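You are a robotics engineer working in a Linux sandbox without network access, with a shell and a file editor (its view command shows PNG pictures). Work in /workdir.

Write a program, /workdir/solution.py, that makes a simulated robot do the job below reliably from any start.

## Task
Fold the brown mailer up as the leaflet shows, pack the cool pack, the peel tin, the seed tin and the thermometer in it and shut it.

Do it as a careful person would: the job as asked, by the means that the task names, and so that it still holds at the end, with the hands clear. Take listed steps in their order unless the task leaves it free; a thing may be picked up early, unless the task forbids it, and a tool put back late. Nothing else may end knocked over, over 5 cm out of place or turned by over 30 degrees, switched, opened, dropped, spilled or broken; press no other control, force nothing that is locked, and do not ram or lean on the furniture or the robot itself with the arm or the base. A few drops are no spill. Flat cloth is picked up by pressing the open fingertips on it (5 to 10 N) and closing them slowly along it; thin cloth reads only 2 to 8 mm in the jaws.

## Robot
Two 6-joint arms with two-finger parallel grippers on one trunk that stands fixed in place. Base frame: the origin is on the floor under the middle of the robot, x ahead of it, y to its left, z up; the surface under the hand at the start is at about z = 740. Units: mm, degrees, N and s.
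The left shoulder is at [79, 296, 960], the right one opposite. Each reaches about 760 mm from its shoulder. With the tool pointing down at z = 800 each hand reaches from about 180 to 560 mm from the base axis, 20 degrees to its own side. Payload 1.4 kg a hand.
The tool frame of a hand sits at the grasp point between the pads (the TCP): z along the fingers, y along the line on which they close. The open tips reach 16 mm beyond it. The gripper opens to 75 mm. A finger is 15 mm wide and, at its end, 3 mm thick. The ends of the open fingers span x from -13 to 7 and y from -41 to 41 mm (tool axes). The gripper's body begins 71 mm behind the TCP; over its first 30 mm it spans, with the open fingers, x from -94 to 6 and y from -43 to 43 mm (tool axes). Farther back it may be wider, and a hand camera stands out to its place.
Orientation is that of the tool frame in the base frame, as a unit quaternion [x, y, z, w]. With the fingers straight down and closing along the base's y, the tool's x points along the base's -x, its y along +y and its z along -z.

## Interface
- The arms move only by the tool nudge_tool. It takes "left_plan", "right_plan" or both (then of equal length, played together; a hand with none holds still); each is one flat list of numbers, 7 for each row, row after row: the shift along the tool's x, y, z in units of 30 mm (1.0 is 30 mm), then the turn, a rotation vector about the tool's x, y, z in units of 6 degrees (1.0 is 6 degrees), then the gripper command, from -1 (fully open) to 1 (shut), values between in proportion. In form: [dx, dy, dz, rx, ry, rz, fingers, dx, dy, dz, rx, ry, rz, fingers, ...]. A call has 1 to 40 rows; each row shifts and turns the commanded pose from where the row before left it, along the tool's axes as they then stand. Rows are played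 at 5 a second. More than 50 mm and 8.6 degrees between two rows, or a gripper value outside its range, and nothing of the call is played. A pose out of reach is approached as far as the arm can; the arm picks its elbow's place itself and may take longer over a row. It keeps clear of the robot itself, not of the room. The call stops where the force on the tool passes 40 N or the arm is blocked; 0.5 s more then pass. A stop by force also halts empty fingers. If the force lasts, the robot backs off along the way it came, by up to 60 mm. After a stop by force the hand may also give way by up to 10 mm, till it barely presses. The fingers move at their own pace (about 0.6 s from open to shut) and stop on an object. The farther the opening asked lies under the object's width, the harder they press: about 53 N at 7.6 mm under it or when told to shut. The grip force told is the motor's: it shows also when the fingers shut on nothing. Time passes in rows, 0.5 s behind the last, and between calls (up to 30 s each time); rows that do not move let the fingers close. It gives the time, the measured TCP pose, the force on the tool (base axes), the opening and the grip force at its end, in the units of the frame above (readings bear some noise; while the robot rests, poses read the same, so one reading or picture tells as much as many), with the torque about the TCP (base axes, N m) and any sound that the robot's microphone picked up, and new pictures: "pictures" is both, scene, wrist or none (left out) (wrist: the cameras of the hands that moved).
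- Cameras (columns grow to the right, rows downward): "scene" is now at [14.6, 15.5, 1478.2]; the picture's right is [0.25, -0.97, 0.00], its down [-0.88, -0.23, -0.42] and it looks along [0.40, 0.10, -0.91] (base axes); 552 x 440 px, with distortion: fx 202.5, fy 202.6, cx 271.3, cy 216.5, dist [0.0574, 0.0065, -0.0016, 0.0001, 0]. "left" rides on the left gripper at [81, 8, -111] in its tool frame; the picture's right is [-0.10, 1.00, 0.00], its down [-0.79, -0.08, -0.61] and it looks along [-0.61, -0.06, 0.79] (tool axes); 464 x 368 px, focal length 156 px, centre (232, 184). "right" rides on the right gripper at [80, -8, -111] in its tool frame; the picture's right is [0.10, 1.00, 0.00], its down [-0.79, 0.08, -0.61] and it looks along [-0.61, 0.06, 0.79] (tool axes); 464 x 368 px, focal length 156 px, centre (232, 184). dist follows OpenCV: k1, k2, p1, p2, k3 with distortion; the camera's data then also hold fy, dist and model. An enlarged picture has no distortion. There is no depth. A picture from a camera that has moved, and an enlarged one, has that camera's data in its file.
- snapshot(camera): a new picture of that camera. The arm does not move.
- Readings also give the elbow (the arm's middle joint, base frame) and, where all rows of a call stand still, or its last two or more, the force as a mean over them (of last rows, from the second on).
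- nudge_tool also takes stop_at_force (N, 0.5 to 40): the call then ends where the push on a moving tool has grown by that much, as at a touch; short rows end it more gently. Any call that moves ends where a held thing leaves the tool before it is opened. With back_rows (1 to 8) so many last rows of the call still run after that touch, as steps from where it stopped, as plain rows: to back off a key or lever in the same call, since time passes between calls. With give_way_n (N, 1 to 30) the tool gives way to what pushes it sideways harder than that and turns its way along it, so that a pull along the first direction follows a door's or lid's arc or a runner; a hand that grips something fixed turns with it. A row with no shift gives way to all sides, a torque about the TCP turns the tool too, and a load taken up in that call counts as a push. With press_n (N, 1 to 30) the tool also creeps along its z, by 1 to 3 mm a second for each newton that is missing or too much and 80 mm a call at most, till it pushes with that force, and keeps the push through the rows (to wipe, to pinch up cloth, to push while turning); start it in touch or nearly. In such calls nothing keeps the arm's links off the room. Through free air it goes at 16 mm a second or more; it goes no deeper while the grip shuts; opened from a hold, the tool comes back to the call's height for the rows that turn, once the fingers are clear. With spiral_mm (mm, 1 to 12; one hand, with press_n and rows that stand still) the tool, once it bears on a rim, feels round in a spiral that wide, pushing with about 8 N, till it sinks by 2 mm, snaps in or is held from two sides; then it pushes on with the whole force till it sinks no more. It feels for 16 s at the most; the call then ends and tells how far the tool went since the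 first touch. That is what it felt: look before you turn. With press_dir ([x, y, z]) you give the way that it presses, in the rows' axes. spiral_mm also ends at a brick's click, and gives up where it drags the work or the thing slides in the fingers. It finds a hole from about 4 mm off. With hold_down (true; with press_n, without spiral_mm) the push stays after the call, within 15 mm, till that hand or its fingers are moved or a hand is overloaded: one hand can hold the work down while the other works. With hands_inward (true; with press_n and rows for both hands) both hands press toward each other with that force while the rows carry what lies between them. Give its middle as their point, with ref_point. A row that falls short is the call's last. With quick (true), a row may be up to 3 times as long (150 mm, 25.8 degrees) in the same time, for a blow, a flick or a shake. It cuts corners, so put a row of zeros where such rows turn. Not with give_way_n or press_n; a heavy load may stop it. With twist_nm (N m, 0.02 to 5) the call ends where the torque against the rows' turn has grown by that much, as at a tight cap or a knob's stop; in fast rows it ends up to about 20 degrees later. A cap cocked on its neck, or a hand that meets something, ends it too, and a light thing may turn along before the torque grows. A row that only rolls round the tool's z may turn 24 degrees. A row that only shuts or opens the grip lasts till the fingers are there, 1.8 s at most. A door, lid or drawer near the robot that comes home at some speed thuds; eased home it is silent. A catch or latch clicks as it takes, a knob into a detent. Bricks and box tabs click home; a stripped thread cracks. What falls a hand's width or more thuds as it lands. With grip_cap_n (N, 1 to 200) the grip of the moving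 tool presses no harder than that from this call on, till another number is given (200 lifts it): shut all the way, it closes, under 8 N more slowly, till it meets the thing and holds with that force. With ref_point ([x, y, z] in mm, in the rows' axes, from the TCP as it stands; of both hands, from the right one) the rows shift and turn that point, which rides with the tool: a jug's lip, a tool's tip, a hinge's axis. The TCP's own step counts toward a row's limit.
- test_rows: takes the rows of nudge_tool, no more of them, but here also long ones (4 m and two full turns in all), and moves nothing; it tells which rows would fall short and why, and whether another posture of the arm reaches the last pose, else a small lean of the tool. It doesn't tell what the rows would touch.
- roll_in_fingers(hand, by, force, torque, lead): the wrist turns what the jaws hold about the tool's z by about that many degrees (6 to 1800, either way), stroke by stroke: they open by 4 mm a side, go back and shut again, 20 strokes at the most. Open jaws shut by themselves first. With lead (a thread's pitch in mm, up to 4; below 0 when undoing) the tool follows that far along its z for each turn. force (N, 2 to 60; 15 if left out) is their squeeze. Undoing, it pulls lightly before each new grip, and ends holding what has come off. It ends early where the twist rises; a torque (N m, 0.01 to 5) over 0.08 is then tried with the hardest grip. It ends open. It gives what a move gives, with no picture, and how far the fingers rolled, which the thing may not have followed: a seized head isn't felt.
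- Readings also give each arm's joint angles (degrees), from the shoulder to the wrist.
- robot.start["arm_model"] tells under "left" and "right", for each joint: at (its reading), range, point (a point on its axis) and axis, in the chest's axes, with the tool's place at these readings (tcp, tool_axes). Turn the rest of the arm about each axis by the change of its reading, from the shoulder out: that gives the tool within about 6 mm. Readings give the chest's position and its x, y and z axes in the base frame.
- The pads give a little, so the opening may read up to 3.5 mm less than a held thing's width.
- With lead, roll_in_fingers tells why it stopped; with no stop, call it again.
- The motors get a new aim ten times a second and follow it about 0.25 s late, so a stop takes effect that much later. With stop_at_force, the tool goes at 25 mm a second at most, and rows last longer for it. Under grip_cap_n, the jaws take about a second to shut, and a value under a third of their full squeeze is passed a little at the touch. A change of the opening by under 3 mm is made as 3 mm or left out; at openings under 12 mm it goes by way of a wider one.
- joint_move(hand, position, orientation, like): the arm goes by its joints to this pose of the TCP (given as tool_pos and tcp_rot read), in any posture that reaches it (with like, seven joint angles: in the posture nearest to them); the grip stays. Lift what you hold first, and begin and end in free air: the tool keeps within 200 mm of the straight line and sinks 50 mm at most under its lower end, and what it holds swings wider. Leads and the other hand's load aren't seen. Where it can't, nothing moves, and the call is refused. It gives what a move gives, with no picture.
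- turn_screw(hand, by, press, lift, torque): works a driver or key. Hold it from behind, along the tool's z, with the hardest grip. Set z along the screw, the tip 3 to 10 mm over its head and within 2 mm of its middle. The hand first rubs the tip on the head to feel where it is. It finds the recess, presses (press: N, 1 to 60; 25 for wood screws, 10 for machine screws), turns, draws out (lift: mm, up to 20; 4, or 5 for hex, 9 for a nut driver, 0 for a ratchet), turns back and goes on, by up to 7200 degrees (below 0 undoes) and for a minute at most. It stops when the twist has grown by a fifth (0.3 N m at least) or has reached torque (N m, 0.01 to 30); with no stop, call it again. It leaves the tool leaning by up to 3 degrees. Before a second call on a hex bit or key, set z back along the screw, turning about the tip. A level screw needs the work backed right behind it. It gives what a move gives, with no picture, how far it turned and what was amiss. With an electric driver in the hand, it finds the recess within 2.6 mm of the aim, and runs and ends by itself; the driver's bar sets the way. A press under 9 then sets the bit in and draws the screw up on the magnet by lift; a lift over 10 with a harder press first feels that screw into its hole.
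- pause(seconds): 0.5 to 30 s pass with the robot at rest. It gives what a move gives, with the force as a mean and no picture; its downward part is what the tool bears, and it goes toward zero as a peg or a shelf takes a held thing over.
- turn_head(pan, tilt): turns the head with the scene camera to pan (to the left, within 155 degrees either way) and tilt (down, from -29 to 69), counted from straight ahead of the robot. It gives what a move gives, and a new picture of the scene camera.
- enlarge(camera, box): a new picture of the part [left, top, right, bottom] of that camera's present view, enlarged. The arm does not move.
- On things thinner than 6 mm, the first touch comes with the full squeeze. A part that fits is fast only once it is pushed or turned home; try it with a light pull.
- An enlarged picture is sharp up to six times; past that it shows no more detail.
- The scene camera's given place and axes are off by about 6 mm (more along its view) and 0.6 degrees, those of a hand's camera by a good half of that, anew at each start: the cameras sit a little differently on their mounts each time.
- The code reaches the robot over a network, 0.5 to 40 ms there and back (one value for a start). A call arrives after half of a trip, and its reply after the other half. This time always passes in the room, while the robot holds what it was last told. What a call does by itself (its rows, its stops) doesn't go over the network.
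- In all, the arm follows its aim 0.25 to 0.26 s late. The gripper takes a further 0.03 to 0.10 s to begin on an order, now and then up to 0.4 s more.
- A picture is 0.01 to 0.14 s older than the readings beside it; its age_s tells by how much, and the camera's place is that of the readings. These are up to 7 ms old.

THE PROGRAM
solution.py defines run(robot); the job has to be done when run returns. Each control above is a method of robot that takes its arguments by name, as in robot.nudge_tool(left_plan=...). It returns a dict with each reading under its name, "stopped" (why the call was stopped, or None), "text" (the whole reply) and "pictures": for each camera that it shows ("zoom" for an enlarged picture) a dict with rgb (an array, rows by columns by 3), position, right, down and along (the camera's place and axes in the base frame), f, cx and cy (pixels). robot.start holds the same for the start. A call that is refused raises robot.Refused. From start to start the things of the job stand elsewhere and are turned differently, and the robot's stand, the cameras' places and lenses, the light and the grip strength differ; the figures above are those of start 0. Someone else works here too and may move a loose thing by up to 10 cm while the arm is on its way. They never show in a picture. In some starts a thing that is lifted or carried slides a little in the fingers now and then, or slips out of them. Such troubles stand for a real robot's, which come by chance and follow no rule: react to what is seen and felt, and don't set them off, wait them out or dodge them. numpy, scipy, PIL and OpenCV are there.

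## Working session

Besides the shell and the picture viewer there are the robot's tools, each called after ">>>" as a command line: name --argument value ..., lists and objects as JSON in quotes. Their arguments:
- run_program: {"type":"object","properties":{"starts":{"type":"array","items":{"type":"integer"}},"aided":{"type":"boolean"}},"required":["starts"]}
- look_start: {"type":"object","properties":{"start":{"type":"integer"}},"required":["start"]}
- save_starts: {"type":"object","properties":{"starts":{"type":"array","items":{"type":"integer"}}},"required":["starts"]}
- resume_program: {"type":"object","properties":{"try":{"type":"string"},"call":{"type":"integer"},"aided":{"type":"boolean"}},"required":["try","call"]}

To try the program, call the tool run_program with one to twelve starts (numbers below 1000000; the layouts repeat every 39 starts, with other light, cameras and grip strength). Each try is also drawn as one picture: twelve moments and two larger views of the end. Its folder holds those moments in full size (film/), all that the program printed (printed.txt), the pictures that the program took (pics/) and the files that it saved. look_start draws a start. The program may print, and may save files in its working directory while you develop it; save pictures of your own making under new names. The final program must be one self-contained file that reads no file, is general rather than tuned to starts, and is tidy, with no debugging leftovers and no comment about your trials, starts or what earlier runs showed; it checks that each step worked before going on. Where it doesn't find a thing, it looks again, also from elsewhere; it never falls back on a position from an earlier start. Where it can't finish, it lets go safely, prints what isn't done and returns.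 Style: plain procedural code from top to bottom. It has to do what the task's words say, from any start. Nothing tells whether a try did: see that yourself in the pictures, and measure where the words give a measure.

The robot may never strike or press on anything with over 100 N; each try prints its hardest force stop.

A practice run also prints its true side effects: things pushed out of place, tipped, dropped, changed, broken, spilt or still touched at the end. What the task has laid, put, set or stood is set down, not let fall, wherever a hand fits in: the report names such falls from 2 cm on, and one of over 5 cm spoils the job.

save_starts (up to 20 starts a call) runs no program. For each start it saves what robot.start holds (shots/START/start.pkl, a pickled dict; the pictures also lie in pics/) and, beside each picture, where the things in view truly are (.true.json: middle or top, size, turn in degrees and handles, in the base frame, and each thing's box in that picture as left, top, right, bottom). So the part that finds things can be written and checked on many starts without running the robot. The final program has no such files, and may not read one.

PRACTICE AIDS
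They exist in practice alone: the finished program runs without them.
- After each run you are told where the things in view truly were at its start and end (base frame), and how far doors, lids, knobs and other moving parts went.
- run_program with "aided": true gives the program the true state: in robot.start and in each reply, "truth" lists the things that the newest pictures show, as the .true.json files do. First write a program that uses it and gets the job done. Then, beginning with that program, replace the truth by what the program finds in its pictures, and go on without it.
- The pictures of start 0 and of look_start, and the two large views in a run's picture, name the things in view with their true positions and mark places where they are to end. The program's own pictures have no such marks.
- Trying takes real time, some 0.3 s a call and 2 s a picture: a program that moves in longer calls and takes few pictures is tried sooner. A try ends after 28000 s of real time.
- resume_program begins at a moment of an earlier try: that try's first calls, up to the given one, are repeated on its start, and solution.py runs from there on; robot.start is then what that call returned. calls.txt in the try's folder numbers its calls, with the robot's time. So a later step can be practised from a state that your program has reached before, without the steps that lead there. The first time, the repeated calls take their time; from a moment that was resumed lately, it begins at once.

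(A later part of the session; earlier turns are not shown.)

>>> run_program --starts '[99,100,94,97,78,79,80,81,82,83,84,85]' --aided true

```text
start 99: the program ran to its end; ended at 1002 s after 590 calls; force stops 1, the hardest at 40 N; side effects: none; picture: runs/117_start99/film.png
truly, at the start (base frame, mm): brown mailer middle [389.0, -7.0, 741.0], turned 41.0 degrees; cool pack middle [386.0, 360.0, 749.0], turned -120.0 degrees; brown mailer inside top [387.0, -4.0, 743.0], turned 41.0 degrees; peel tin middle [610.0, 251.0, 749.0], turned 120.0 degrees; seed tin middle [529.0, -241.0, 749.0], turned 27.0 degrees; thermometer middle [424.0, -229.0, 748.0], turned -109.0 degrees; brown mailer lid middle [278.0, 121.0, 741.0], turned to -0.0 degrees (shut 90.0, open 0.0); brown mailer back wall middle [333.0, 58.0, 741.0], turned to -0.0 degrees (shut 90.0, open 0.0); brown mailer right lid wing middle [356.0, 190.0, 741.0], turned to 0.0 degrees (shut 90.0, open 0.0); brown mailer right back ear middle [421.0, 132.0, 741.0], turned to 0.0 degrees (shut 90.0, open 0.0); brown mailer tuck flap middle [226.0, 182.0, 741.0], turned to -0.0 degrees (shut 90.0, open 0.0); brown mailer left lid wing middle [200.0, 54.0, 741.0], turned to 0.0 degrees (shut 90.0, open 0.0); brown mailer left back ear middle [247.0, -18.0, 741.0], turned to 0.0 degrees (shut 90.0, open 0.0); brown mailer right outer wall middle [482.0, 73.0, 741.0], turned to -0.0 degrees (shut 90.0, open 0.0); brown mailer right wall top middle [506.0, 95.0, 741.0], turned to 0.0 degrees (shut 90.0, open 0.0); brown mailer left outer wall middle [297.0, -87.0, 741.0], turned to -0.0 degrees (shut 90.0, open 0.0)
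truly, at the end (base frame, mm): brown mailer middle [401.0, 5.0, 741.0], turned -89.0 degrees; brown mailer left wall top middle [399.0, 95.0, 799.0], turned to 92.8 degrees (shut 90.0, open 0.0); brown mailer left front ear middle [367.0, 94.0, 770.0], turned to 89.5 degrees (shut 90.0, open 0.0); brown mailer left outer wall middle [399.0, 98.0, 771.0], turned to 89.5 degrees (shut 90.0, open 0.0); brown mailer left inner wall middle [399.0, 91.0, 771.0], turned to 86.5 degrees (shut 90.0, open 0.0); brown mailer right wall top middle [402.0, -85.0, 799.0], turned to 91.4 degrees (shut 90.0, open 0.0); brown mailer left lid wing middle [400.0, 85.0, 776.0], turned to 95.4 degrees (shut 90.0, open 0.0); brown mailer right front ear middle [370.0, -86.0, 770.0], turned to 89.5 degrees (shut 90.0, open 0.0); brown mailer right outer wall middle [402.0, -89.0, 771.0], turned to 89.5 degrees (shut 90.0, open 0.0); brown mailer right inner wall middle [402.0, -82.0, 771.0], turned to 87.9 degrees (shut 90.0, open 0.0); brown mailer right lid wing middle [402.0, -75.0, 776.0], turned to 94.4 degrees (shut 90.0, open 0.0); brown mailer front wall middle [344.0, 4.0, 770.0], turned to 89.2 degrees (shut 90.0, open 0.0); brown mailer tuck flap middle [347.0, 4.0, 769.0], turned to 88.4 degrees (shut 90.0, open 0.0); brown mailer lid middle [401.0, 5.0, 797.0], turned to 91.1 degrees (shut 90.0, open 0.0); brown mailer back wall middle [456.0, 6.0, 771.0], turned to 91.3 degrees (shut 90.0, open 0.0)
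truly, parts that move: brown mailer lid turns from 90 (shut) to 0 (open) degrees: -0 at the start, -49.4 to 91.2 on the way, 91.1 at the end; brown mailer back wall turns from 90 (shut) to 0 (open) degrees: -0 at the start, -0.2 to 148.2 on the way, 91.3 at the end; brown mailer right lid wing turns from 90 (shut) to 0 (open) degrees: 0 at the start, -7.2 to 161.6 on the way, 94.4 at the end; brown mailer right back ear turns from 90 (shut) to 0 (open) degrees: 0 at the start, -28.1 to 143.5 on the way, 89.5 at the end; brown mailer tuck flap turns from 90 (shut) to 0 (open) degrees: -0 at the start, -0.1 to 127.5 on the way, 88.4 at the end; brown mailer left lid wing turns from 90 (shut) to 0 (open) degrees: 0 at the start, 0 to 161.2 on the way, 95.4 at the end; brown mailer left back ear turns from 90 (shut) to 0 (open) degrees: 0 at the start, -28.1 to 145.7 on the way, 89.5 at the end; brown mailer right outer wall turns from 90 (shut) to 0 (open) degrees: -0 at the start, -0.2 to 90.5 on the way, 89.5 at the end
50 FAILED moving the peel tin aside the thing is no longer there
59 AGAIN moving the peel tin aside
65 FAILED moving the peel tin aside the thing is no longer there
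72 AGAIN moving the peel tin aside
78 FAILED moving the peel tin aside the thing is no longer there
85 AGAIN moving the peel tin aside
154 STOPPED stopped in row 19 (right hand): the force on the tool passed its limit at 40 N (
154 FAILED sliding the blank into place stopped in row 19 (right hand): the force on the tool passed its limit at 40 N (the readings are from after the stop); the commanded pose is now the measured one
162 AGAIN sliding the blank into place
229 STOPPED stopped in row 6 (left hand): the held thing left the tool; the commanded pose i
359 STOPPED stopped in row 8 (right hand): the held thing left the tool; the commanded pose 
360 STOPPED stopped in row 5 (right hand): the held thing left the tool; the commanded pose 
407 STOPPED stopped in row 8 (left hand): the held thing left the tool; the commanded pose i
The mailer is folded, packed and shut.

start 100: the program ran to its end; ended at 1041 s after 569 calls; force stops 1, the hardest at 40 N; side effects: none; picture: runs/117_start100/film.png
truly, at the start (base frame, mm): brown mailer middle [491.0, 126.0, 741.0], turned -116.0 degrees; cool pack middle [465.0, 388.0, 749.0], turned -63.0 degrees; brown mailer inside top [494.0, 124.0, 743.0], turned -116.0 degrees; peel tin middle [591.0, 403.0, 749.0], turned -72.0 degrees; seed tin middle [416.0, -138.0, 749.0], turned 22.0 degrees; thermometer middle [488.0, -252.0, 748.0], turned -174.0 degrees; brown mailer right front ear middle [364.0, 61.0, 741.0], turned to -0.0 degrees (shut 90.0, open 0.0); brown mailer right inner wall middle [407.0, -41.0, 741.0], turned to 0.0 degrees (shut 90.0, open 0.0); brown mailer right wall top middle [422.0, -13.0, 741.0], turned to 0.0 degrees (shut 90.0, open 0.0); brown mailer right outer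 wall middle [436.0, 16.0, 741.0], turned to -0.0 degrees (shut 90.0, open 0.0); brown mailer front wall middle [414.0, 164.0, 741.0], turned to 0.0 degrees (shut 90.0, open 0.0); brown mailer right back ear middle [515.0, -14.0, 741.0], turned to 0.0 degrees (shut 90.0, open 0.0); brown mailer back wall middle [567.0, 88.0, 741.0], turned to -0.0 degrees (shut 90.0, open 0.0); brown mailer right lid wing middle [597.0, -42.0, 741.0], turned to 0.0 degrees (shut 90.0, open 0.0); brown mailer left front ear middle [467.0, 266.0, 741.0], turned to -0.0 degrees (shut 90.0, open 0.0); brown mailer left outer wall middle [545.0, 236.0, 741.0], turned to -0.0 degrees (shut 90.0, open 0.0)
truly, at the end (base frame, mm): brown mailer middle [439.0, -1.0, 741.0], turned -90.0 degrees; brown mailer right front ear middle [407.0, -92.0, 770.0], turned to 89.5 degrees (shut 90.0, open 0.0); brown mailer right wall top middle [439.0, -92.0, 799.0], turned to 91.9 degrees (shut 90.0, open 0.0); brown mailer left front ear middle [406.0, 88.0, 770.0], turned to 89.5 degrees (shut 90.0, open 0.0); brown mailer left wall top middle [438.0, 89.0, 799.0], turned to 92.8 degrees (shut 90.0, open 0.0); brown mailer right outer wall middle [439.0, -95.0, 771.0], turned to 89.5 degrees (shut 90.0, open 0.0); brown mailer right inner wall middle [439.0, -88.0, 771.0], turned to 87.3 degrees (shut 90.0, open 0.0); brown mailer left outer wall middle [438.0, 92.0, 771.0], turned to 89.5 degrees (shut 90.0, open 0.0); brown mailer right lid wing middle [439.0, -81.0, 776.0], turned to 96.1 degrees (shut 90.0, open 0.0); brown mailer left inner wall middle [438.0, 85.0, 771.0], turned to 86.5 degrees (shut 90.0, open 0.0); brown mailer left lid wing middle [438.0, 78.0, 776.0], turned to 96.2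 degrees (shut 90.0, open 0.0); brown mailer front wall middle [382.0, -2.0, 770.0], turned to 89.1 degrees (shut 90.0, open 0.0); brown mailer tuck flap middle [385.0, -2.0, 769.0], turned to 88.5 degrees (shut 90.0, open 0.0); brown mailer lid middle [439.0, -1.0, 797.0], turned to 91.1 degrees (shut 90.0, open 0.0); brown mailer back wall middle [494.0, -1.0, 771.0], turned to 91.3 degrees (shut 90.0, open 0.0)
truly, parts that move: brown mailer right front ear turns from 90 (shut) to 0 (open) degrees: -0 at the start, -41.4 to 144.7 on the way, 89.5 at the end; brown mailer right inner wall turns from 90 (shut) to 0 (open) degrees: 0 at the start, 0 to 110.3 on the way, 87.3 at the end; brown mailer right wall top turns from 90 (shut) to 0 (open) degrees: 0 at the start, -0.3 to 97.5 on the way, 91.9 at the end; brown mailer right outer wall turns from 90 (shut) to 0 (open) degrees: -0 at the start, -0.6 to 90.4 on the way, 89.5 at the end; brown mailer front wall turns from 90 (shut) to 0 (open) degrees: 0 at the start, 0 to 150.1 on the way, 89.1 at the end; brown mailer right back ear turns from 90 (shut) to 0 (open) degrees: 0 at the start, -53.1 to 143.6 on the way, 89.5 at the end; brown mailer back wall turns from 90 (shut) to 0 (open) degrees: -0 at the start, -0.2 to 154.7 on the way, 91.3 at the end; brown mailer right lid wing turns from 90 (shut) to 0 (open) degrees: 0 at the start, -0.1 to 162.1 on the way, 96.1 at the end
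97 AGAIN sliding the blank into place
100 STOPPED stopped in row 20 (right hand): the force on the tool passed its limit at 40 N (
100 FAILED sliding the blank into place stopped in row 20 (right hand): the force on the tool passed its limit at 40 N (the readings are from after the stop); the commanded pose is now the measured one
108 AGAIN sliding the blank into place
116 AGAIN sliding the blank into place
184 STOPPED stopped in row 6 (right hand): the held thing left the tool; the commanded pose 
281 AGAIN folding the left ears in
295 AGAIN folding the left ears in
343 STOPPED stopped in row 8 (right hand): the held thing left the tool; the commanded pose 
The mailer is folded, packed and shut.

start 94: the program ran to its end; ended at 919 s after 513 calls; force stops 0; side effects: none; picture: runs/117_start94/film.png
truly, at the start (base frame, mm): brown mailer middle [311.0, 61.0, 741.0], turned -8.0 degrees; cool pack middle [257.0, 406.0, 749.0], turned 79.0 degrees; brown mailer inside top [312.0, 65.0, 743.0], turned -8.0 degrees; peel tin middle [391.0, 410.0, 749.0], turned 61.0 degrees; seed tin middle [265.0, -301.0, 749.0], turned -75.0 degrees; thermometer middle [327.0, -138.0, 748.0], turned -161.0 degrees; brown mailer front wall middle [299.0, -23.0, 741.0], turned to 0.0 degrees (shut 90.0, open 0.0); brown mailer lid middle [336.0, 228.0, 741.0], turned to -0.0 degrees (shut 90.0, open 0.0); brown mailer back wall middle [324.0, 146.0, 741.0], turned to -0.0 degrees (shut 90.0, open 0.0); brown mailer left front ear middle [185.0, -6.0, 741.0], turned to -0.0 degrees (shut 90.0, open 0.0); brown mailer tuck flap middle [348.0, 308.0, 741.0], turned to -0.0 degrees (shut 90.0, open 0.0); brown mailer left lid wing middle [234.0, 245.0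, 741.0], turned to 0.0 degrees (shut 90.0, open 0.0); brown mailer right lid wing middle [438.0, 214.0, 741.0], turned to 0.0 degrees (shut 90.0, open 0.0); brown mailer left back ear middle [210.0, 161.0, 741.0], turned to 0.0 degrees (shut 90.0, open 0.0); brown mailer right front ear middle [412.0, -39.0, 741.0], turned to -0.0 degrees (shut 90.0, open 0.0); brown mailer right back ear middle [437.0, 127.0, 741.0], turned to 0.0 degrees (shut 90.0, open 0.0)
truly, at the end (base frame, mm): brown mailer middle [402.0, 8.0, 741.0], turned -88.0 degrees; brown mailer left wall top middle [399.0, 98.0, 799.0], turned to 92.8 degrees (shut 90.0, open 0.0); brown mailer left front ear middle [367.0, 97.0, 770.0], turned to 89.5 degrees (shut 90.0, open 0.0); brown mailer left outer wall middle [399.0, 102.0, 771.0], turned to 89.5 degrees (shut 90.0, open 0.0); brown mailer right wall top middle [404.0, -82.0, 800.0], turned to 89.2 degrees (shut 90.0, open 0.0); brown mailer right front ear middle [372.0, -83.0, 770.0], turned to 89.5 degrees (shut 90.0, open 0.0); brown mailer left inner wall middle [399.0, 95.0, 771.0], turned to 86.4 degrees (shut 90.0, open 0.0); brown mailer left lid wing middle [400.0, 88.0, 776.0], turned to 95.5 degrees (shut 90.0, open 0.0); brown mailer right outer wall middle [404.0, -85.0, 771.0], turned to 89.5 degrees (shut 90.0, open 0.0); brown mailer right inner wall middle [404.0, -78.0, 771.0], turned to 90.1 degrees (shut 90.0, open 0.0); brown mailer right lid wing middle [404.0, -72.0, 776.0], turned to 95.3 degrees (shut 90.0, open 0.0); brown mailer front wall middle [345.0, 7.0, 770.0], turned to 89.1 degrees (shut 90.0, open 0.0); brown mailer tuck flap middle [348.0, 7.0, 769.0], turned to 88.5 degrees (shut 90.0, open 0.0);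 brown mailer lid middle [402.0, 8.0, 797.0], turned to 91.1 degrees (shut 90.0, open 0.0); brown mailer back wall middle [457.0, 10.0, 771.0], turned to 91.3 degrees (shut 90.0, open 0.0)
truly, parts that move: brown mailer front wall turns from 90 (shut) to 0 (open) degrees: 0 at the start, -0.1 to 149.1 on the way, 89.1 at the end; brown mailer lid turns from 90 (shut) to 0 (open) degrees: -0 at the start, -47.6 to 91.1 on the way, 91.1 at the end; brown mailer back wall turns from 90 (shut) to 0 (open) degrees: -0 at the start, -0.3 to 147.6 on the way, 91.3 at the end; brown mailer left front ear turns from 90 (shut) to 0 (open) degrees: -0 at the start, -37.2 to 152 on the way, 89.5 at the end; brown mailer tuck flap turns from 90 (shut) to 0 (open) degrees: -0 at the start, -0 to 127.3 on the way, 88.5 at the end; brown mailer left lid wing turns from 90 (shut) to 0 (open) degrees: 0 at the start, 0 to 161.3 on the way, 95.5 at the end; brown mailer right lid wing turns from 90 (shut) to 0 (open) degrees: 0 at the start, -7.5 to 161 on the way, 95.3 at the end; brown mailer left back ear turns from 90 (shut) to 0 (open) degrees: 0 at the start, -27.6 to 145.2 on the way, 89.5 at the end
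286 STOPPED stopped in row 7 (right hand): the held thing left the tool; the commanded pose 
330 STOPPED stopped in row 8 (left hand): the held thing left the tool; the commanded pose i
The mailer is folded, packed and shut.

start 97: the program ran to its end; ended at 1016 s after 579 calls; force stops 0; side effects: none; picture: runs/117_start97/film.png
truly, at the start (base frame, mm): brown mailer middle [387.0, -90.0, 741.0], turned -86.0 degrees; cool pack middle [481.0, 183.0, 749.0], turned 70.0 degrees; brown mailer inside top [391.0, -90.0, 743.0], turned -86.0 degrees; peel tin middle [263.0, 197.0, 749.0], turned -123.0 degrees; seed tin middle [561.0, -302.0, 749.0], turned 132.0 degrees; thermometer middle [310.0, -372.0, 748.0], turned 103.0 degrees; brown mailer left inner wall middle [372.0, 96.0, 741.0], turned to 0.0 degrees (shut 90.0, open 0.0); brown mailer left wall top middle [375.0, 64.0, 741.0], turned to 0.0 degrees (shut 90.0, open 0.0); brown mailer left front ear middle [294.0, 18.0, 741.0], turned to -0.0 degrees (shut 90.0, open 0.0); brown mailer left outer wall middle [377.0, 32.0, 741.0], turned to -0.0 degrees (shut 90.0, open 0.0); brown mailer left back ear middle [462.0, 31.0, 741.0], turned to 0.0 degrees (shut 90.0, open 0.0); brown mailer front wall middle [302.0, -97.0, 741.0], turned to 0.0 degrees (shut 90.0, open 0.0); brown mailer right front ear middle [312.0, -211.0, 741.0], turned to -0.0 degrees (shut 90.0, open 0.0); brown mailer right wall top middle [399.0, -244.0, 741.0], turned to 0.0 degrees (shut 90.0, open 0.0); brown mailer right inner wall middle [401.0, -276.0, 741.0], turned to 0.0 degrees (shut 90.0, open 0.0); brown mailer right outer wall middle [396.0, -212.0, 741.0], turned to -0.0 degrees (shut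 90.0, open 0.0)
truly, at the end (base frame, mm): brown mailer middle [409.0, 11.0, 741.0], turned -89.0 degrees; brown mailer left wall top middle [407.0, 101.0, 799.0], turned to 92.7 degrees (shut 90.0, open 0.0); brown mailer left front ear middle [375.0, 100.0, 770.0], turned to 89.5 degrees (shut 90.0, open 0.0); brown mailer left outer wall middle [407.0, 104.0, 771.0], turned to 89.5 degrees (shut 90.0, open 0.0); brown mailer left inner wall middle [407.0, 97.0, 771.0], turned to 86.6 degrees (shut 90.0, open 0.0); brown mailer right wall top middle [410.0, -80.0, 799.0], turned to 91.7 degrees (shut 90.0, open 0.0); brown mailer right front ear middle [378.0, -80.0, 770.0], turned to 89.5 degrees (shut 90.0, open 0.0); brown mailer left lid wing middle [408.0, 91.0, 776.0], turned to 95.4 degrees (shut 90.0, open 0.0); brown mailer right outer wall middle [410.0, -83.0, 771.0], turned to 89.5 degrees (shut 90.0, open 0.0); brown mailer right inner wall middle [410.0, -76.0, 771.0], turned to 87.6 degrees (shut 90.0, open 0.0); brown mailer right lid wing middle [410.0, -69.0, 776.0], turned to 96.0 degrees (shut 90.0, open 0.0); brown mailer front wall middle [352.0, 10.0, 770.0], turned to 89.1 degrees (shut 90.0, open 0.0); brown mailer tuck flap middle [355.0, 10.0, 769.0], turned to 88.5 degrees (shut 90.0, open 0.0); brown mailer lid middle [409.0, 11.0, 797.0], turned to 91.1 degrees (shut 90.0, open 0.0); brown mailer back wall middle [465.0, 11.0, 771.0], turned to 91.3 degrees (shut 90.0, open 0.0)
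truly, parts that move: brown mailer left inner wall turns from 90 (shut) to 0 (open) degrees: 0 at the start, -0.3 to 110.4 on the way, 86.6 at the end; brown mailer left wall top turns from 90 (shut) to 0 (open) degrees: 0 at the start, -1.3 to 99.3 on the way, 92.7 at the end; brown mailer left front ear turns from 90 (shut) to 0 (open) degrees: -0 at the start, -28.9 to 148.7 on the way, 89.5 at the end; brown mailer left outer wall turns from 90 (shut) to 0 (open) degrees: -0 at the start, -0.2 to 90.4 on the way, 89.5 at the end; brown mailer left back ear turns from 90 (shut) to 0 (open) degrees: 0 at the start, -27.8 to 146.3 on the way, 89.5 at the end; brown mailer front wall turns from 90 (shut) to 0 (open) degrees: 0 at the start, 0 to 147.2 on the way, 89.1 at the end; brown mailer right front ear turns from 90 (shut) to 0 (open) degrees: -0 at the start, -28.9 to 148 on the way, 89.5 at the end; brown mailer right wall top turns from 90 (shut) to 0 (open) degrees: 0 at the start, -0.3 to 93.7 on the way, 91.7 at the end
125 AGAIN sliding the blank into place
138 AGAIN sliding the blank into place
142 STOPPED stopped in row 1 (right hand): the arm was blocked (hand on something outside); 
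142 FAILED sliding the blank into place stopped in row 1 (right hand): the arm was blocked (hand on something outside); the commanded pose is now the measured one
150 AGAIN sliding the blank into place
346 STOPPED stopped in row 7 (right hand): the held thing left the tool; the commanded pose 
390 STOPPED stopped in row 8 (left hand): the held thing left the tool; the commanded pose i
The mailer is folded, packed and shut.

start 78: the program ran to its end; ended at 757 s after 436 calls; force stops 1, the hardest at 40 N; side effects: none; picture: runs/117_start78/film.png
truly, at the start (base frame, mm): brown mailer middle [357.0, 28.0, 741.0], turned 11.0 degrees; cool pack middle [332.0, 493.0, 749.0], turned -48.0 degrees; brown mailer inside top [356.0, 32.0, 743.0], turned 11.0 degrees; peel tin middle [207.0, 375.0, 749.0], turned 32.0 degrees; seed tin middle [401.0, -173.0, 749.0], turned 23.0 degrees; thermometer middle [270.0, -282.0, 748.0], turned 95.0 degrees; brown mailer tuck flap middle [307.0, 273.0, 741.0], turned to -0.0 degrees (shut 90.0, open 0.0); brown mailer lid middle [323.0, 194.0, 741.0], turned to -0.0 degrees (shut 90.0, open 0.0); brown mailer left lid wing middle [221.0, 175.0, 741.0], turned to 0.0 degrees (shut 90.0, open 0.0); brown mailer right lid wing middle [424.0, 216.0, 741.0], turned to 0.0 degrees (shut 90.0, open 0.0); brown mailer back wall middle [340.0, 112.0, 741.0], turned to -0.0 degrees (shut 90.0, open 0.0); brown mailer left back ear middle [227.0, 88.0, 741.0], turned to 0.0 degrees (shut 90.0, open 0.0); brown mailer right back ear middle [452.0, 133.0, 741.0], turned to 0.0 degrees (shut 90.0, open 0.0); brown mailer left outer wall middle [236.0, 4.0, 741.0], turned to -0.0 degrees (shut 90.0, open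 0.0); brown mailer right outer wall middle [477.0, 52.0, 741.0], turned to -0.0 degrees (shut 90.0, open 0.0); brown mailer left wall top middle [205.0, -3.0, 741.0], turned to -0.0 degrees (shut 90.0, open 0.0)
truly, at the end (base frame, mm): brown mailer middle [395.0, 7.0, 741.0], turned -88.0 degrees; cool pack middle [404.0, 39.0, 752.0], turned 2.0 degrees; brown mailer inside top [399.0, 7.0, 743.0], turned -88.0 degrees; peel tin middle [207.0, 375.0, 749.0], turned 32.0 degrees; seed tin middle [545.0, -399.0, 749.0], turned 39.0 degrees; thermometer middle [427.0, -398.0, 748.0], turned -180.0 degrees; brown mailer left wall top middle [393.0, 97.0, 799.0], turned to 91.5 degrees (shut 90.0, open 0.0); brown mailer right wall top middle [397.0, -83.0, 800.0], turned to 90.1 degrees (shut 90.0, open 0.0); brown mailer left lid wing middle [473.0, 112.0, 850.0], turned to 0.3 degrees (shut 90.0, open 0.0); brown mailer left inner wall middle [393.0, 93.0, 771.0], turned to 87.8 degrees (shut 90.0, open 0.0); brown mailer right outer wall middle [398.0, -87.0, 771.0], turned to 89.5 degrees (shut 90.0, open 0.0); brown mailer right inner wall middle [397.0, -79.0, 771.0], turned to 89.2 degrees (shut 90.0, open 0.0); brown mailer right lid wing middle [479.0, -94.0, 850.0], turned to 1.0 degrees (shut 90.0, open 0.0); brown mailer front wall middle [338.0, 5.0, 770.0], turned to 89.3 degrees (shut 90.0, open 0.0); brown mailer lid middle [476.0, 9.0, 849.0], turned to -24.7 degrees (shut 90.0, open 0.0); brown mailer back wall middle [452.0, 8.0, 771.0], turned to 89.2 degrees (shut 90.0, open 0.0)
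truly, parts that move: brown mailer tuck flap turns from 90 (shut) to 0 (open) degrees: -0 at the start, -0.1 to 44.4 on the way, 17.2 at the end; brown mailer lid turns from 90 (shut) to 0 (open) degrees: -0 at the start, -50.7 to 6.4 on the way, -24.7 at the end; brown mailer left lid wing turns from 90 (shut) to 0 (open) degrees: 0 at the start, 0 to 0.5 on the way, 0.3 at the end; brown mailer right lid wing turns from 90 (shut) to 0 (open) degrees: 0 at the start, -7.5 to 3 on the way, 1 at the end; brown mailer back wall turns from 90 (shut) to 0 (open) degrees: -0 at the start, -0.3 to 148.7 on the way, 89.2 at the end; brown mailer left back ear turns from 90 (shut) to 0 (open) degrees: 0 at the start, -29.9 to 143.3 on the way, 89.5 at the end; brown mailer right back ear turns from 90 (shut) to 0 (open) degrees: 0 at the start, -29.9 to 144.3 on the way, 89.5 at the end; brown mailer left outer wall turns from 90 (shut) to 0 (open) degrees: -0 at the start, -0.2 to 90.4 on the way, 89.5 at the end
157 STOPPED stopped in row 6 (left hand): the held thing left the tool; the commanded pose i
285 STOPPED stopped in row 4 (right hand): the held thing left the tool; the commanded pose 
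287 STOPPED stopped in row 7 (right hand): the held thing left the tool; the commanded pose 
306 STOPPED stopped in row 1 (left hand): the force on the tool passed its limit at 40 N (th
368 FAILED packing the peel tin out of reach
375 AGAIN packing the peel tin
376 FAILED packing the peel tin out of reach
383 AGAIN packing the peel tin
384 FAILED packing the peel tin out of reach
391 AGAIN packing the peel tin
392 FAILED packing the peel tin out of reach
399 AGAIN packing the peel tin
400 FAILED packing the peel tin out of reach
407 AGAIN packing the peel tin
408 FAILED packing the peel tin out of reach
415 AGAIN packing the peel tin
418 FAILED packing the peel tin out of reach
425 AGAIN packing the peel tin
426 FAILED packing the peel tin out of reach
Gave up at packing the peel tin. Not done: packing, shutting the mailer

start 79: the program ran to its end; ended at 991 s after 578 calls; force stops 0; side effects: none; picture: runs/117_start79/film.png
truly, at the start (base frame, mm): brown mailer middle [390.0, -48.0, 741.0], turned -52.0 degrees; cool pack middle [490.0, 278.0, 749.0], turned 16.0 degrees; brown mailer inside top [394.0, -46.0, 743.0], turned -52.0 degrees; peel tin middle [502.0, 183.0, 749.0], turned 3.0 degrees; seed tin middle [532.0, -306.0, 749.0], turned 165.0 degrees; thermometer middle [502.0, -469.0, 748.0], turned -46.0 degrees; brown mailer left outer wall middle [315.0, 49.0, 741.0], turned to -0.0 degrees (shut 90.0, open 0.0); brown mailer left wall top middle [295.0, 74.0, 741.0], turned to 0.0 degrees (shut 90.0, open 0.0); brown mailer left inner wall middle [276.0, 99.0, 741.0], turned to 0.0 degrees (shut 90.0, open 0.0); brown mailer left back ear middle [386.0, 94.0, 741.0], turned to 0.0 degrees (shut 90.0, open 0.0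); brown mailer left front ear middle [253.0, -9.0, 741.0], turned to -0.0 degrees (shut 90.0, open 0.0); brown mailer back wall middle [458.0, 5.0, 741.0], turned to -0.0 degrees (shut 90.0, open 0.0); brown mailer left lid wing middle [461.0, 138.0, 741.0], turned to 0.0 degrees (shut 90.0, open 0.0); brown mailer front wall middle [323.0, -100.0, 741.0], turned to 0.0 degrees (shut 90.0, open 0.0); brown mailer right front ear middle [395.0, -190.0, 741.0], turned to -0.0 degrees (shut 90.0, open 0.0); brown mailer lid middle [524.0, 56.0, 741.0], turned to -0.0 degrees (shut 90.0, open 0.0)
truly, at the end (base frame, mm): brown mailer middle [408.0, 1.0, 741.0], turned -94.0 degrees; brown mailer left front ear middle [383.0, 93.0, 770.0], turned to 89.5 degrees (shut 90.0, open 0.0); brown mailer left wall top middle [415.0, 91.0, 799.0], turned to 92.8 degrees (shut 90.0, open 0.0); brown mailer right wall top middle [401.0, -89.0, 800.0], turned to 83.5 degrees (shut 90.0, open 0.0); brown mailer right front ear middle [369.0, -86.0, 770.0], turned to 89.5 degrees (shut 90.0, open 0.0); brown mailer left outer wall middle [415.0, 94.0, 771.0], turned to 89.5 degrees (shut 90.0, open 0.0); brown mailer right outer wall middle [401.0, -92.0, 771.0], turned to 89.6 degrees (shut 90.0, open 0.0); brown mailer left inner wall middle [414.0, 87.0, 771.0], turned to 86.5 degrees (shut 90.0, open 0.0); brown mailer right inner wall middle [402.0, -85.0, 772.0], turned to 95.8 degrees (shut 90.0, open 0.0); brown mailer left lid wing middle [414.0, 82.0, 776.0], turned to 92.0 degrees (shut 90.0, open 0.0); brown mailer right lid wing middle [402.0, -79.0, 776.0], turned to 95.4 degrees (shut 90.0, open 0.0); brown mailer front wall middle [351.0, 5.0, 770.0], turned to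 89.1 degrees (shut 90.0, open 0.0); brown mailer tuck flap middle [354.0, 5.0, 769.0], turned to 88.5 degrees (shut 90.0, open 0.0); brown mailer lid middle [408.0, 1.0, 797.0], turned to 91.1 degrees (shut 90.0, open 0.0); brown mailer back wall middle [464.0, -3.0, 771.0], turned to 91.3 degrees (shut 90.0, open 0.0)
truly, parts that move: brown mailer left outer wall turns from 90 (shut) to 0 (open) degrees: -0 at the start, -0.2 to 90.5 on the way, 89.5 at the end; brown mailer left wall top turns from 90 (shut) to 0 (open) degrees: 0 at the start, -0.3 to 99.4 on the way, 92.8 at the end; brown mailer left inner wall turns from 90 (shut) to 0 (open) degrees: 0 at the start, -0.1 to 109.3 on the way, 86.5 at the end; brown mailer left back ear turns from 90 (shut) to 0 (open) degrees: 0 at the start, -27.8 to 145.9 on the way, 89.5 at the end; brown mailer left front ear turns from 90 (shut) to 0 (open) degrees: -0 at the start, -44.8 to 151.3 on the way, 89.5 at the end; brown mailer back wall turns from 90 (shut) to 0 (open) degrees: -0 at the start, -0.1 to 148 on the way, 91.3 at the end; brown mailer left lid wing turns from 90 (shut) to 0 (open) degrees: 0 at the start, -0.1 to 162.6 on the way, 92 at the end; brown mailer front wall turns from 90 (shut) to 0 (open) degrees: 0 at the start, 0 to 151 on the way, 89.1 at the end
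50 FAILED moving the seed tin aside the thing is no longer there
64 AGAIN moving the seed tin aside
143 AGAIN sliding the blank into place
211 STOPPED stopped in row 6 (left hand): the held thing left the tool; the commanded pose i
383 STOPPED stopped in row 7 (left hand): the held thing left the tool; the commanded pose i
384 STOPPED stopped in row 5 (left hand): the held thing left the tool; the commanded pose i
559 STOPPED stopped in row 16 (right hand): the held thing left the tool; the commanded pose
The mailer is folded, packed and shut.

start 80: the program ran to its end; ended at 127 s after 117 calls; force stops 0; side effects: none; picture: runs/117_start80/film.png
truly, at the start (base frame, mm): brown mailer middle [289.0, 105.0, 741.0], turned -89.0 degrees; cool pack middle [296.0, 544.0, 749.0], turned -171.0 degrees; brown mailer inside top [293.0, 105.0, 743.0], turned -89.0 degrees; peel tin middle [369.0, 396.0, 749.0], turned 24.0 degrees; seed tin middle [478.0, -274.0, 749.0], turned -139.0 degrees; thermometer middle [326.0, -201.0, 748.0], turned -145.0 degrees; brown mailer right outer wall middle [291.0, -17.0, 741.0], turned to -0.0 degrees (shut 90.0, open 0.0); brown mailer right wall top middle [291.0, -50.0, 741.0], turned to 0.0 degrees (shut 90.0, open 0.0); brown mailer right front ear middle [207.0, -11.0, 741.0], turned to -0.0 degrees (shut 90.0, open 0.0); brown mailer right inner wall middle [292.0, -82.0, 741.0], turned to 0.0 degrees (shut 90.0, open 0.0); brown mailer left inner wall middle [287.0, 292.0, 741.0], turned to 0.0 degrees (shut 90.0, open 0.0); brown mailer right back ear middle [375.0, -9.0, 741.0], turned to 0.0 degrees (shut 90.0, open 0.0); brown mailer left wall top middle [287.0, 260.0, 741.0], turned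 to 0.0 degrees (shut 90.0, open 0.0); brown mailer left back ear middle [372.0, 221.0, 741.0], turned to 0.0 degrees (shut 90.0, open 0.0); brown mailer front wall middle [204.0, 104.0, 741.0], turned to 0.0 degrees (shut 90.0, open 0.0); brown mailer left outer wall middle [288.0, 228.0, 741.0], turned to -0.0 degrees (shut 90.0, open 0.0)
truly, at the end (base frame, mm): brown mailer middle [289.0, 105.0, 741.0], turned -89.0 degrees; cool pack middle [296.0, 544.0, 749.0], turned -171.0 degrees; brown mailer inside top [293.0, 105.0, 743.0], turned -89.0 degrees; peel tin middle [369.0, 396.0, 749.0], turned 24.0 degrees; seed tin middle [478.0, -274.0, 749.0], turned -139.0 degrees; thermometer middle [326.0, -201.0, 748.0], turned -145.0 degrees; brown mailer left inner wall middle [287.0, 292.0, 741.0], turned to 0.0 degrees (shut 90.0, open 0.0); brown mailer left wall top middle [287.0, 260.0, 741.0], turned to 0.0 degrees (shut 90.0, open 0.0); brown mailer left outer wall middle [288.0, 228.0, 741.0], turned to -0.0 degrees (shut 90.0, open 0.0); brown mailer left back ear middle [372.0, 221.0, 741.0], turned to 0.0 degrees (shut 90.0, open 0.0); brown mailer left front ear middle [204.0, 219.0, 741.0], turned to -0.0 degrees (shut 90.0, open 0.0); brown mailer left lid wing middle [458.0, 211.0, 741.0], turned to 0.0 degrees (shut 90.0, open 0.0); brown mailer back wall middle [375.0, 106.0, 741.0], turned to -0.0 degrees (shut 90.0, open 0.0); brown mailer front wall middle [204.0, 104.0, 741.0], turned to 0.0 degrees (shut 90.0, open 0.0); brown mailer right inner wall middle [292.0, -82.0, 741.0], turned to 0.0 degrees (shut 90.0, open 0.0); brown mailer lid middle [459.0, 107.0, 741.0], turned to -0.0 degrees (shut 90.0, open 0.0)
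truly, parts that move: brown mailer right outer wall turns from 90 (shut) to 0 (open) degrees: -0 at the start, -0 to -0 on the way, -0 at the end; brown mailer right wall top turns from 90 (shut) to 0 (open) degrees: 0 at the start, 0 to 0 on the way, 0 at the end; brown mailer right front ear turns from 90 (shut) to 0 (open) degrees: -0 at the start, -0 to -0 on the way, -0 at the end; brown mailer right inner wall turns from 90 (shut) to 0 (open) degrees: 0 at the start, 0 to 0 on the way, 0 at the end; brown mailer left inner wall turns from 90 (shut) to 0 (open) degrees: 0 at the start, 0 to 0 on the way, 0 at the end; brown mailer right back ear turns from 90 (shut) to 0 (open) degrees: 0 at the start, 0 to 0 on the way, 0 at the end; brown mailer left wall top turns from 90 (shut) to 0 (open) degrees: 0 at the start, 0 to 0 on the way, 0 at the end; brown mailer left back ear turns from 90 (shut) to 0 (open) degrees: 0 at the start, 0 to 0 on the way, 0 at the end
53 FAILED moving the seed tin aside the thing is no longer there
62 AGAIN moving the seed tin aside
68 FAILED moving the seed tin aside the thing is no longer there
75 AGAIN moving the seed tin aside
81 FAILED moving the seed tin aside the thing is no longer there
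88 AGAIN moving the seed tin aside
94 FAILED moving the seed tin aside the thing is no longer there
101 AGAIN moving the seed tin aside
107 FAILED moving the seed tin aside the thing is no longer there
Gave up at moving the seed tin aside. Not done: laying it out, the front and back walls, the right ears, the left ears, the right side wall, the left side wall, packing, shutting the mailer

start 81: the program ran to its end; ended at 969 s after 544 calls; force stops 0; side effects: none; picture: runs/117_start81/film.png
truly, at the start (base frame, mm): brown mailer middle [369.0, 131.0, 741.0], turned -139.0 degrees; cool pack middle [322.0, 329.0, 749.0], turned 21.0 degrees; brown mailer inside top [372.0, 128.0, 743.0], turned -139.0 degrees; peel tin middle [518.0, 477.0, 749.0], turned -140.0 degrees; seed tin middle [311.0, -168.0, 749.0], turned 141.0 degrees; thermometer middle [443.0, -298.0, 748.0], turned -117.0 degrees; brown mailer right wall top middle [251.0, 31.0, 741.0], turned to 0.0 degrees (shut 90.0, open 0.0); brown mailer right inner wall middle [227.0, 10.0, 741.0], turned to 0.0 degrees (shut 90.0, open 0.0); brown mailer right outer wall middle [276.0, 52.0, 741.0], turned to -0.0 degrees (shut 90.0, open 0.0); brown mailer right back ear middle [337.0, -7.0, 741.0], turned to 0.0 degrees (shut 90.0, open 0.0); brown mailer right front ear middle [227.0, 121.0, 741.0], turned to -0.0 degrees (shut 90.0, open 0.0); brown mailer right lid wing middle [401.0, -65.0, 741.0], turned to 0.0 degrees (shut 90.0, open 0.0); brown mailer back wall middle [425.0, 66.0, 741.0], turned to -0.0 degrees (shut 90.0, open 0.0); brown mailer front wall middle [314.0, 196.0, 741.0], turned to 0.0 degrees (shut 90.0, open 0.0); brown mailer lid middle [479.0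, 2.0, 741.0], turned to -0.0 degrees (shut 90.0, open 0.0); brown mailer left front ear middle [402.0, 270.0, 741.0], turned to -0.0 degrees (shut 90.0, open 0.0)
truly, at the end (base frame, mm): brown mailer middle [414.0, 5.0, 741.0], turned -90.0 degrees; brown mailer left wall top middle [415.0, 95.0, 799.0], turned to 92.6 degrees (shut 90.0, open 0.0); brown mailer left front ear middle [383.0, 95.0, 770.0], turned to 89.5 degrees (shut 90.0, open 0.0); brown mailer left outer wall middle [415.0, 99.0, 771.0], turned to 89.5 degrees (shut 90.0, open 0.0); brown mailer left inner wall middle [415.0, 92.0, 771.0], turned to 86.7 degrees (shut 90.0, open 0.0); brown mailer right wall top middle [414.0, -85.0, 799.0], turned to 91.9 degrees (shut 90.0, open 0.0); brown mailer right front ear middle [382.0, -85.0, 770.0], turned to 89.5 degrees (shut 90.0, open 0.0); brown mailer left lid wing middle [415.0, 85.0, 776.0], turned to 96.1 degrees (shut 90.0, open 0.0); brown mailer right outer wall middle [414.0, -88.0, 771.0], turned to 89.5 degrees (shut 90.0, open 0.0); brown mailer right inner wall middle [414.0, -81.0, 771.0], turned to 87.4 degrees (shut 90.0, open 0.0); brown mailer right lid wing middle [414.0, -75.0, 776.0], turned to 95.2 degrees (shut 90.0, open 0.0); brown mailer front wall middle [357.0, 5.0, 770.0], turned to 89.1 degrees (shut 90.0, open 0.0); brown mailer tuck flap middle [360.0, 5.0, 769.0], turned to 88.5 degrees (shut 90.0, open 0.0); brown mailer lid middle [414.0, 5.0, 797.0], turned to 91.1 degrees (shut 90.0, open 0.0); brown mailer back wall middle [470.0, 5.0, 771.0], turned to 91.3 degrees (shut 90.0, open 0.0)
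truly, parts that move: brown mailer right wall top turns from 90 (shut) to 0 (open) degrees: 0 at the start, -0.2 to 93.9 on the way, 91.9 at the end; brown mailer right inner wall turns from 90 (shut) to 0 (open) degrees: 0 at the start, -0.1 to 111.3 on the way, 87.4 at the end; brown mailer right outer wall turns from 90 (shut) to 0 (open) degrees: -0 at the start, -0.2 to 90.4 on the way, 89.5 at the end; brown mailer right back ear turns from 90 (shut) to 0 (open) degrees: 0 at the start, -36.5 to 143 on the way, 89.5 at the end; brown mailer right front ear turns from 90 (shut) to 0 (open) degrees: -0 at the start, -48.9 to 148.7 on the way, 89.5 at the end; brown mailer right lid wing turns from 90 (shut) to 0 (open) degrees: 0 at the start, 0 to 164.4 on the way, 95.2 at the end; brown mailer back wall turns from 90 (shut) to 0 (open) degrees: -0 at the start, -0.1 to 150.2 on the way, 91.3 at the end; brown mailer front wall turns from 90 (shut) to 0 (open) degrees: 0 at the start, 0 to 152.1 on the way, 89.1 at the end
179 STOPPED stopped in row 6 (right hand): the held thing left the tool; the commanded pose 
310 STOPPED stopped in row 4 (right hand): the held thing left the tool; the commanded pose 
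312 STOPPED stopped in row 8 (right hand): the held thing left the tool; the commanded pose 
357 STOPPED stopped in row 8 (left hand): the held thing left the tool; the commanded pose i
The mailer is folded, packed and shut.

start 82: the program ran to its end; ended at 1103 s after 639 calls; force stops 0; side effects: none; picture: runs/117_start82/film.png
truly, at the start (base frame, mm): brown mailer middle [431.0, 1.0, 741.0], turned -85.0 degrees; cool pack middle [492.0, 276.0, 749.0], turned -145.0 degrees; brown mailer inside top [435.0, 2.0, 743.0], turned -85.0 degrees; peel tin middle [355.0, 319.0, 749.0], turned 54.0 degrees; seed tin middle [363.0, -256.0, 749.0], turned -62.0 degrees; thermometer middle [531.0, -282.0, 748.0], turned 32.0 degrees; brown mailer right front ear middle [358.0, -121.0, 741.0], turned to -0.0 degrees (shut 90.0, open 0.0); brown mailer right wall top middle [445.0, -153.0, 741.0], turned to 0.0 degrees (shut 90.0, open 0.0); brown mailer right inner wall middle [448.0, -185.0, 741.0], turned to 0.0 degrees (shut 90.0, open 0.0); brown mailer right outer wall middle [442.0, -121.0, 741.0], turned to -0.0 degrees (shut 90.0, open 0.0); brown mailer left front ear middle [337.0, 108.0, 741.0], turned to -0.0 degrees (shut 90.0, open 0.0); brown mailer front wall middle [346.0, -7.0, 741.0], turned to 0.0 degrees (shut 90.0, open 0.0); brown mailer left wall top middle [417.0, 155.0, 741.0], turned to 0.0 degrees (shut 90.0, open 0.0); brown mailer left inner wall middle [414.0, 187.0, 741.0], turned to 0.0 degrees (shut 90.0, open 0.0); brown mailer right back ear middle [525.0, -105.0, 741.0], turned to 0.0 degrees (shut 90.0, open 0.0); brown mailer left outer wall middle [420.0, 123.0, 741.0], turned to -0.0 degrees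 (shut 90.0, open 0.0)
truly, at the end (base frame, mm): brown mailer middle [417.0, 12.0, 741.0], turned -88.0 degrees; brown mailer left wall top middle [415.0, 102.0, 799.0], turned to 93.2 degrees (shut 90.0, open 0.0); brown mailer left front ear middle [383.0, 101.0, 770.0], turned to 89.5 degrees (shut 90.0, open 0.0); brown mailer left outer wall middle [415.0, 105.0, 771.0], turned to 89.5 degrees (shut 90.0, open 0.0); brown mailer right wall top middle [420.0, -78.0, 799.0], turned to 91.5 degrees (shut 90.0, open 0.0); brown mailer right front ear middle [388.0, -79.0, 770.0], turned to 89.5 degrees (shut 90.0, open 0.0); brown mailer left inner wall middle [415.0, 98.0, 771.0], turned to 86.1 degrees (shut 90.0, open 0.0); brown mailer left lid wing middle [415.0, 93.0, 776.0], turned to 92.8 degrees (shut 90.0, open 0.0); brown mailer right outer wall middle [420.0, -82.0, 771.0], turned to 89.5 degrees (shut 90.0, open 0.0); brown mailer right inner wall middle [420.0, -74.0, 771.0], turned to 87.7 degrees (shut 90.0, open 0.0); brown mailer right lid wing middle [420.0, -68.0, 776.0], turned to 94.2 degrees (shut 90.0, open 0.0); brown mailer front wall middle [360.0, 10.0, 770.0], turned to 89.1 degrees (shut 90.0, open 0.0); brown mailer tuck flap middle [363.0, 10.0, 769.0], turned to 88.5 degrees (shut 90.0, open 0.0); brown mailer lid middle [418.0, 12.0, 797.0], turned to 91.1 degrees (shut 90.0, open 0.0); brown mailer back wall middle [473.0, 13.0, 771.0], turned to 91.3 degrees (shut 90.0, open 0.0)
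truly, parts that move: brown mailer right front ear turns from 90 (shut) to 0 (open) degrees: -0 at the start, -27.9 to 144.8 on the way, 89.5 at the end; brown mailer right wall top turns from 90 (shut) to 0 (open) degrees: 0 at the start, -0.4 to 93.7 on the way, 91.5 at the end; brown mailer right inner wall turns from 90 (shut) to 0 (open) degrees: 0 at the start, 0 to 110.1 on the way, 87.7 at the end; brown mailer right outer wall turns from 90 (shut) to 0 (open) degrees: -0 at the start, -0.2 to 90.7 on the way, 89.5 at the end; brown mailer left front ear turns from 90 (shut) to 0 (open) degrees: -0 at the start, -27.9 to 149.7 on the way, 89.5 at the end; brown mailer front wall turns from 90 (shut) to 0 (open) degrees: 0 at the start, 0 to 146.9 on the way, 89.1 at the end; brown mailer left wall top turns from 90 (shut) to 0 (open) degrees: 0 at the start, -0.3 to 99.3 on the way, 93.2 at the end; brown mailer left inner wall turns from 90 (shut) to 0 (open) degrees: 0 at the start, -0.1 to 110 on the way, 86.1 at the end
101 STOPPED stopped in row 4 (left hand): the held thing left the tool; the commanded pose i
101 FAILED moving the cool pack aside stopped in row 4 (left hand): the held thing left the tool; the commanded pose is now the measured one
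110 AGAIN moving the cool pack aside
160 AGAIN sliding the blank into place
168 AGAIN sliding the blank into place
235 STOPPED stopped in row 6 (left hand): the held thing left the tool; the commanded pose i
242 AGAIN lifting the tuck flap
382 STOPPED stopped in row 7 (right hand): the held thing left the tool; the commanded pose 
427 STOPPED stopped in row 8 (left hand): the held thing left the tool; the commanded pose i
584 AGAIN folding the tuck flap
596 AGAIN folding the tuck flap
The mailer is folded, packed and shut.

start 83: the program ran to its end; ended at 998 s after 588 calls; force stops 0; side effects: none; picture: runs/117_start83/film.png
truly, at the start (base frame, mm): brown mailer middle [394.0, -56.0, 741.0], turned 81.0 degrees; cool pack middle [452.0, 309.0, 749.0], turned -163.0 degrees; brown mailer inside top [390.0, -56.0, 743.0], turned 81.0 degrees; peel tin middle [300.0, 157.0, 749.0], turned -113.0 degrees; seed tin middle [288.0, -334.0, 749.0], turned -133.0 degrees; thermometer middle [402.0, -337.0, 748.0], turned -171.0 degrees; brown mailer right back ear middle [328.0, 70.0, 741.0], turned to 0.0 degrees (shut 90.0, open 0.0); brown mailer right lid wing middle [241.0, 72.0, 741.0], turned to 0.0 degrees (shut 90.0, open 0.0); brown mailer left back ear middle [293.0, -157.0, 741.0], turned to 0.0 degrees (shut 90.0, open 0.0); brown mailer right outer wall middle [413.0, 65.0, 741.0], turned to -0.0 degrees (shut 90.0, open 0.0); brown mailer right wall top middle [418.0, 97.0, 741.0], turned to 0.0 degrees (shut 90.0, open 0.0); brown mailer right inner wall middle [423.0, 128.0, 741.0], turned to 0.0 degrees (shut 90.0, open 0.0); brown mailer left outer wall middle [375.0, -177.0, 741.0], turned to -0.0 degrees (shut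 90.0, open 0.0); brown mailer left lid wing middle [209.0, -132.0, 741.0], turned to 0.0 degrees (shut 90.0, open 0.0); brown mailer left wall top middle [370.0, -209.0, 741.0], turned to 0.0 degrees (shut 90.0, open 0.0); brown mailer back wall middle [309.0, -43.0, 741.0], turned to -0.0 degrees (shut 90.0, open 0.0)
truly, at the end (base frame, mm): brown mailer middle [394.0, 11.0, 741.0], turned -89.0 degrees; brown mailer left wall top middle [393.0, 101.0, 799.0], turned to 92.9 degrees (shut 90.0, open 0.0); brown mailer left front ear middle [361.0, 101.0, 770.0], turned to 89.5 degrees (shut 90.0, open 0.0); brown mailer left outer wall middle [393.0, 104.0, 771.0], turned to 89.5 degrees (shut 90.0, open 0.0); brown mailer left inner wall middle [393.0, 97.0, 771.0], turned to 86.4 degrees (shut 90.0, open 0.0); brown mailer right wall top middle [396.0, -79.0, 800.0], turned to 89.0 degrees (shut 90.0, open 0.0); brown mailer left lid wing middle [394.0, 91.0, 776.0], turned to 95.9 degrees (shut 90.0, open 0.0); brown mailer right front ear middle [364.0, -80.0, 770.0], turned to 89.5 degrees (shut 90.0, open 0.0); brown mailer right outer wall middle [396.0, -83.0, 771.0], turned to 89.5 degrees (shut 90.0, open 0.0); brown mailer right inner wall middle [396.0, -75.0, 771.0], turned to 90.3 degrees (shut 90.0, open 0.0); brown mailer right lid wing middle [396.0, -69.0, 776.0], turned to 95.3 degrees (shut 90.0, open 0.0); brown mailer front wall middle [338.0, 10.0, 770.0], turned to 89.1 degrees (shut 90.0, open 0.0); brown mailer tuck flap middle [341.0, 10.0, 769.0], turned to 88.4 degrees (shut 90.0, open 0.0); brown mailer lid middle [395.0, 11.0, 797.0], turned to 91.1 degrees (shut 90.0, open 0.0); brown mailer back wall middle [450.0, 12.0, 771.0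], turned to 91.3 degrees (shut 90.0, open 0.0)
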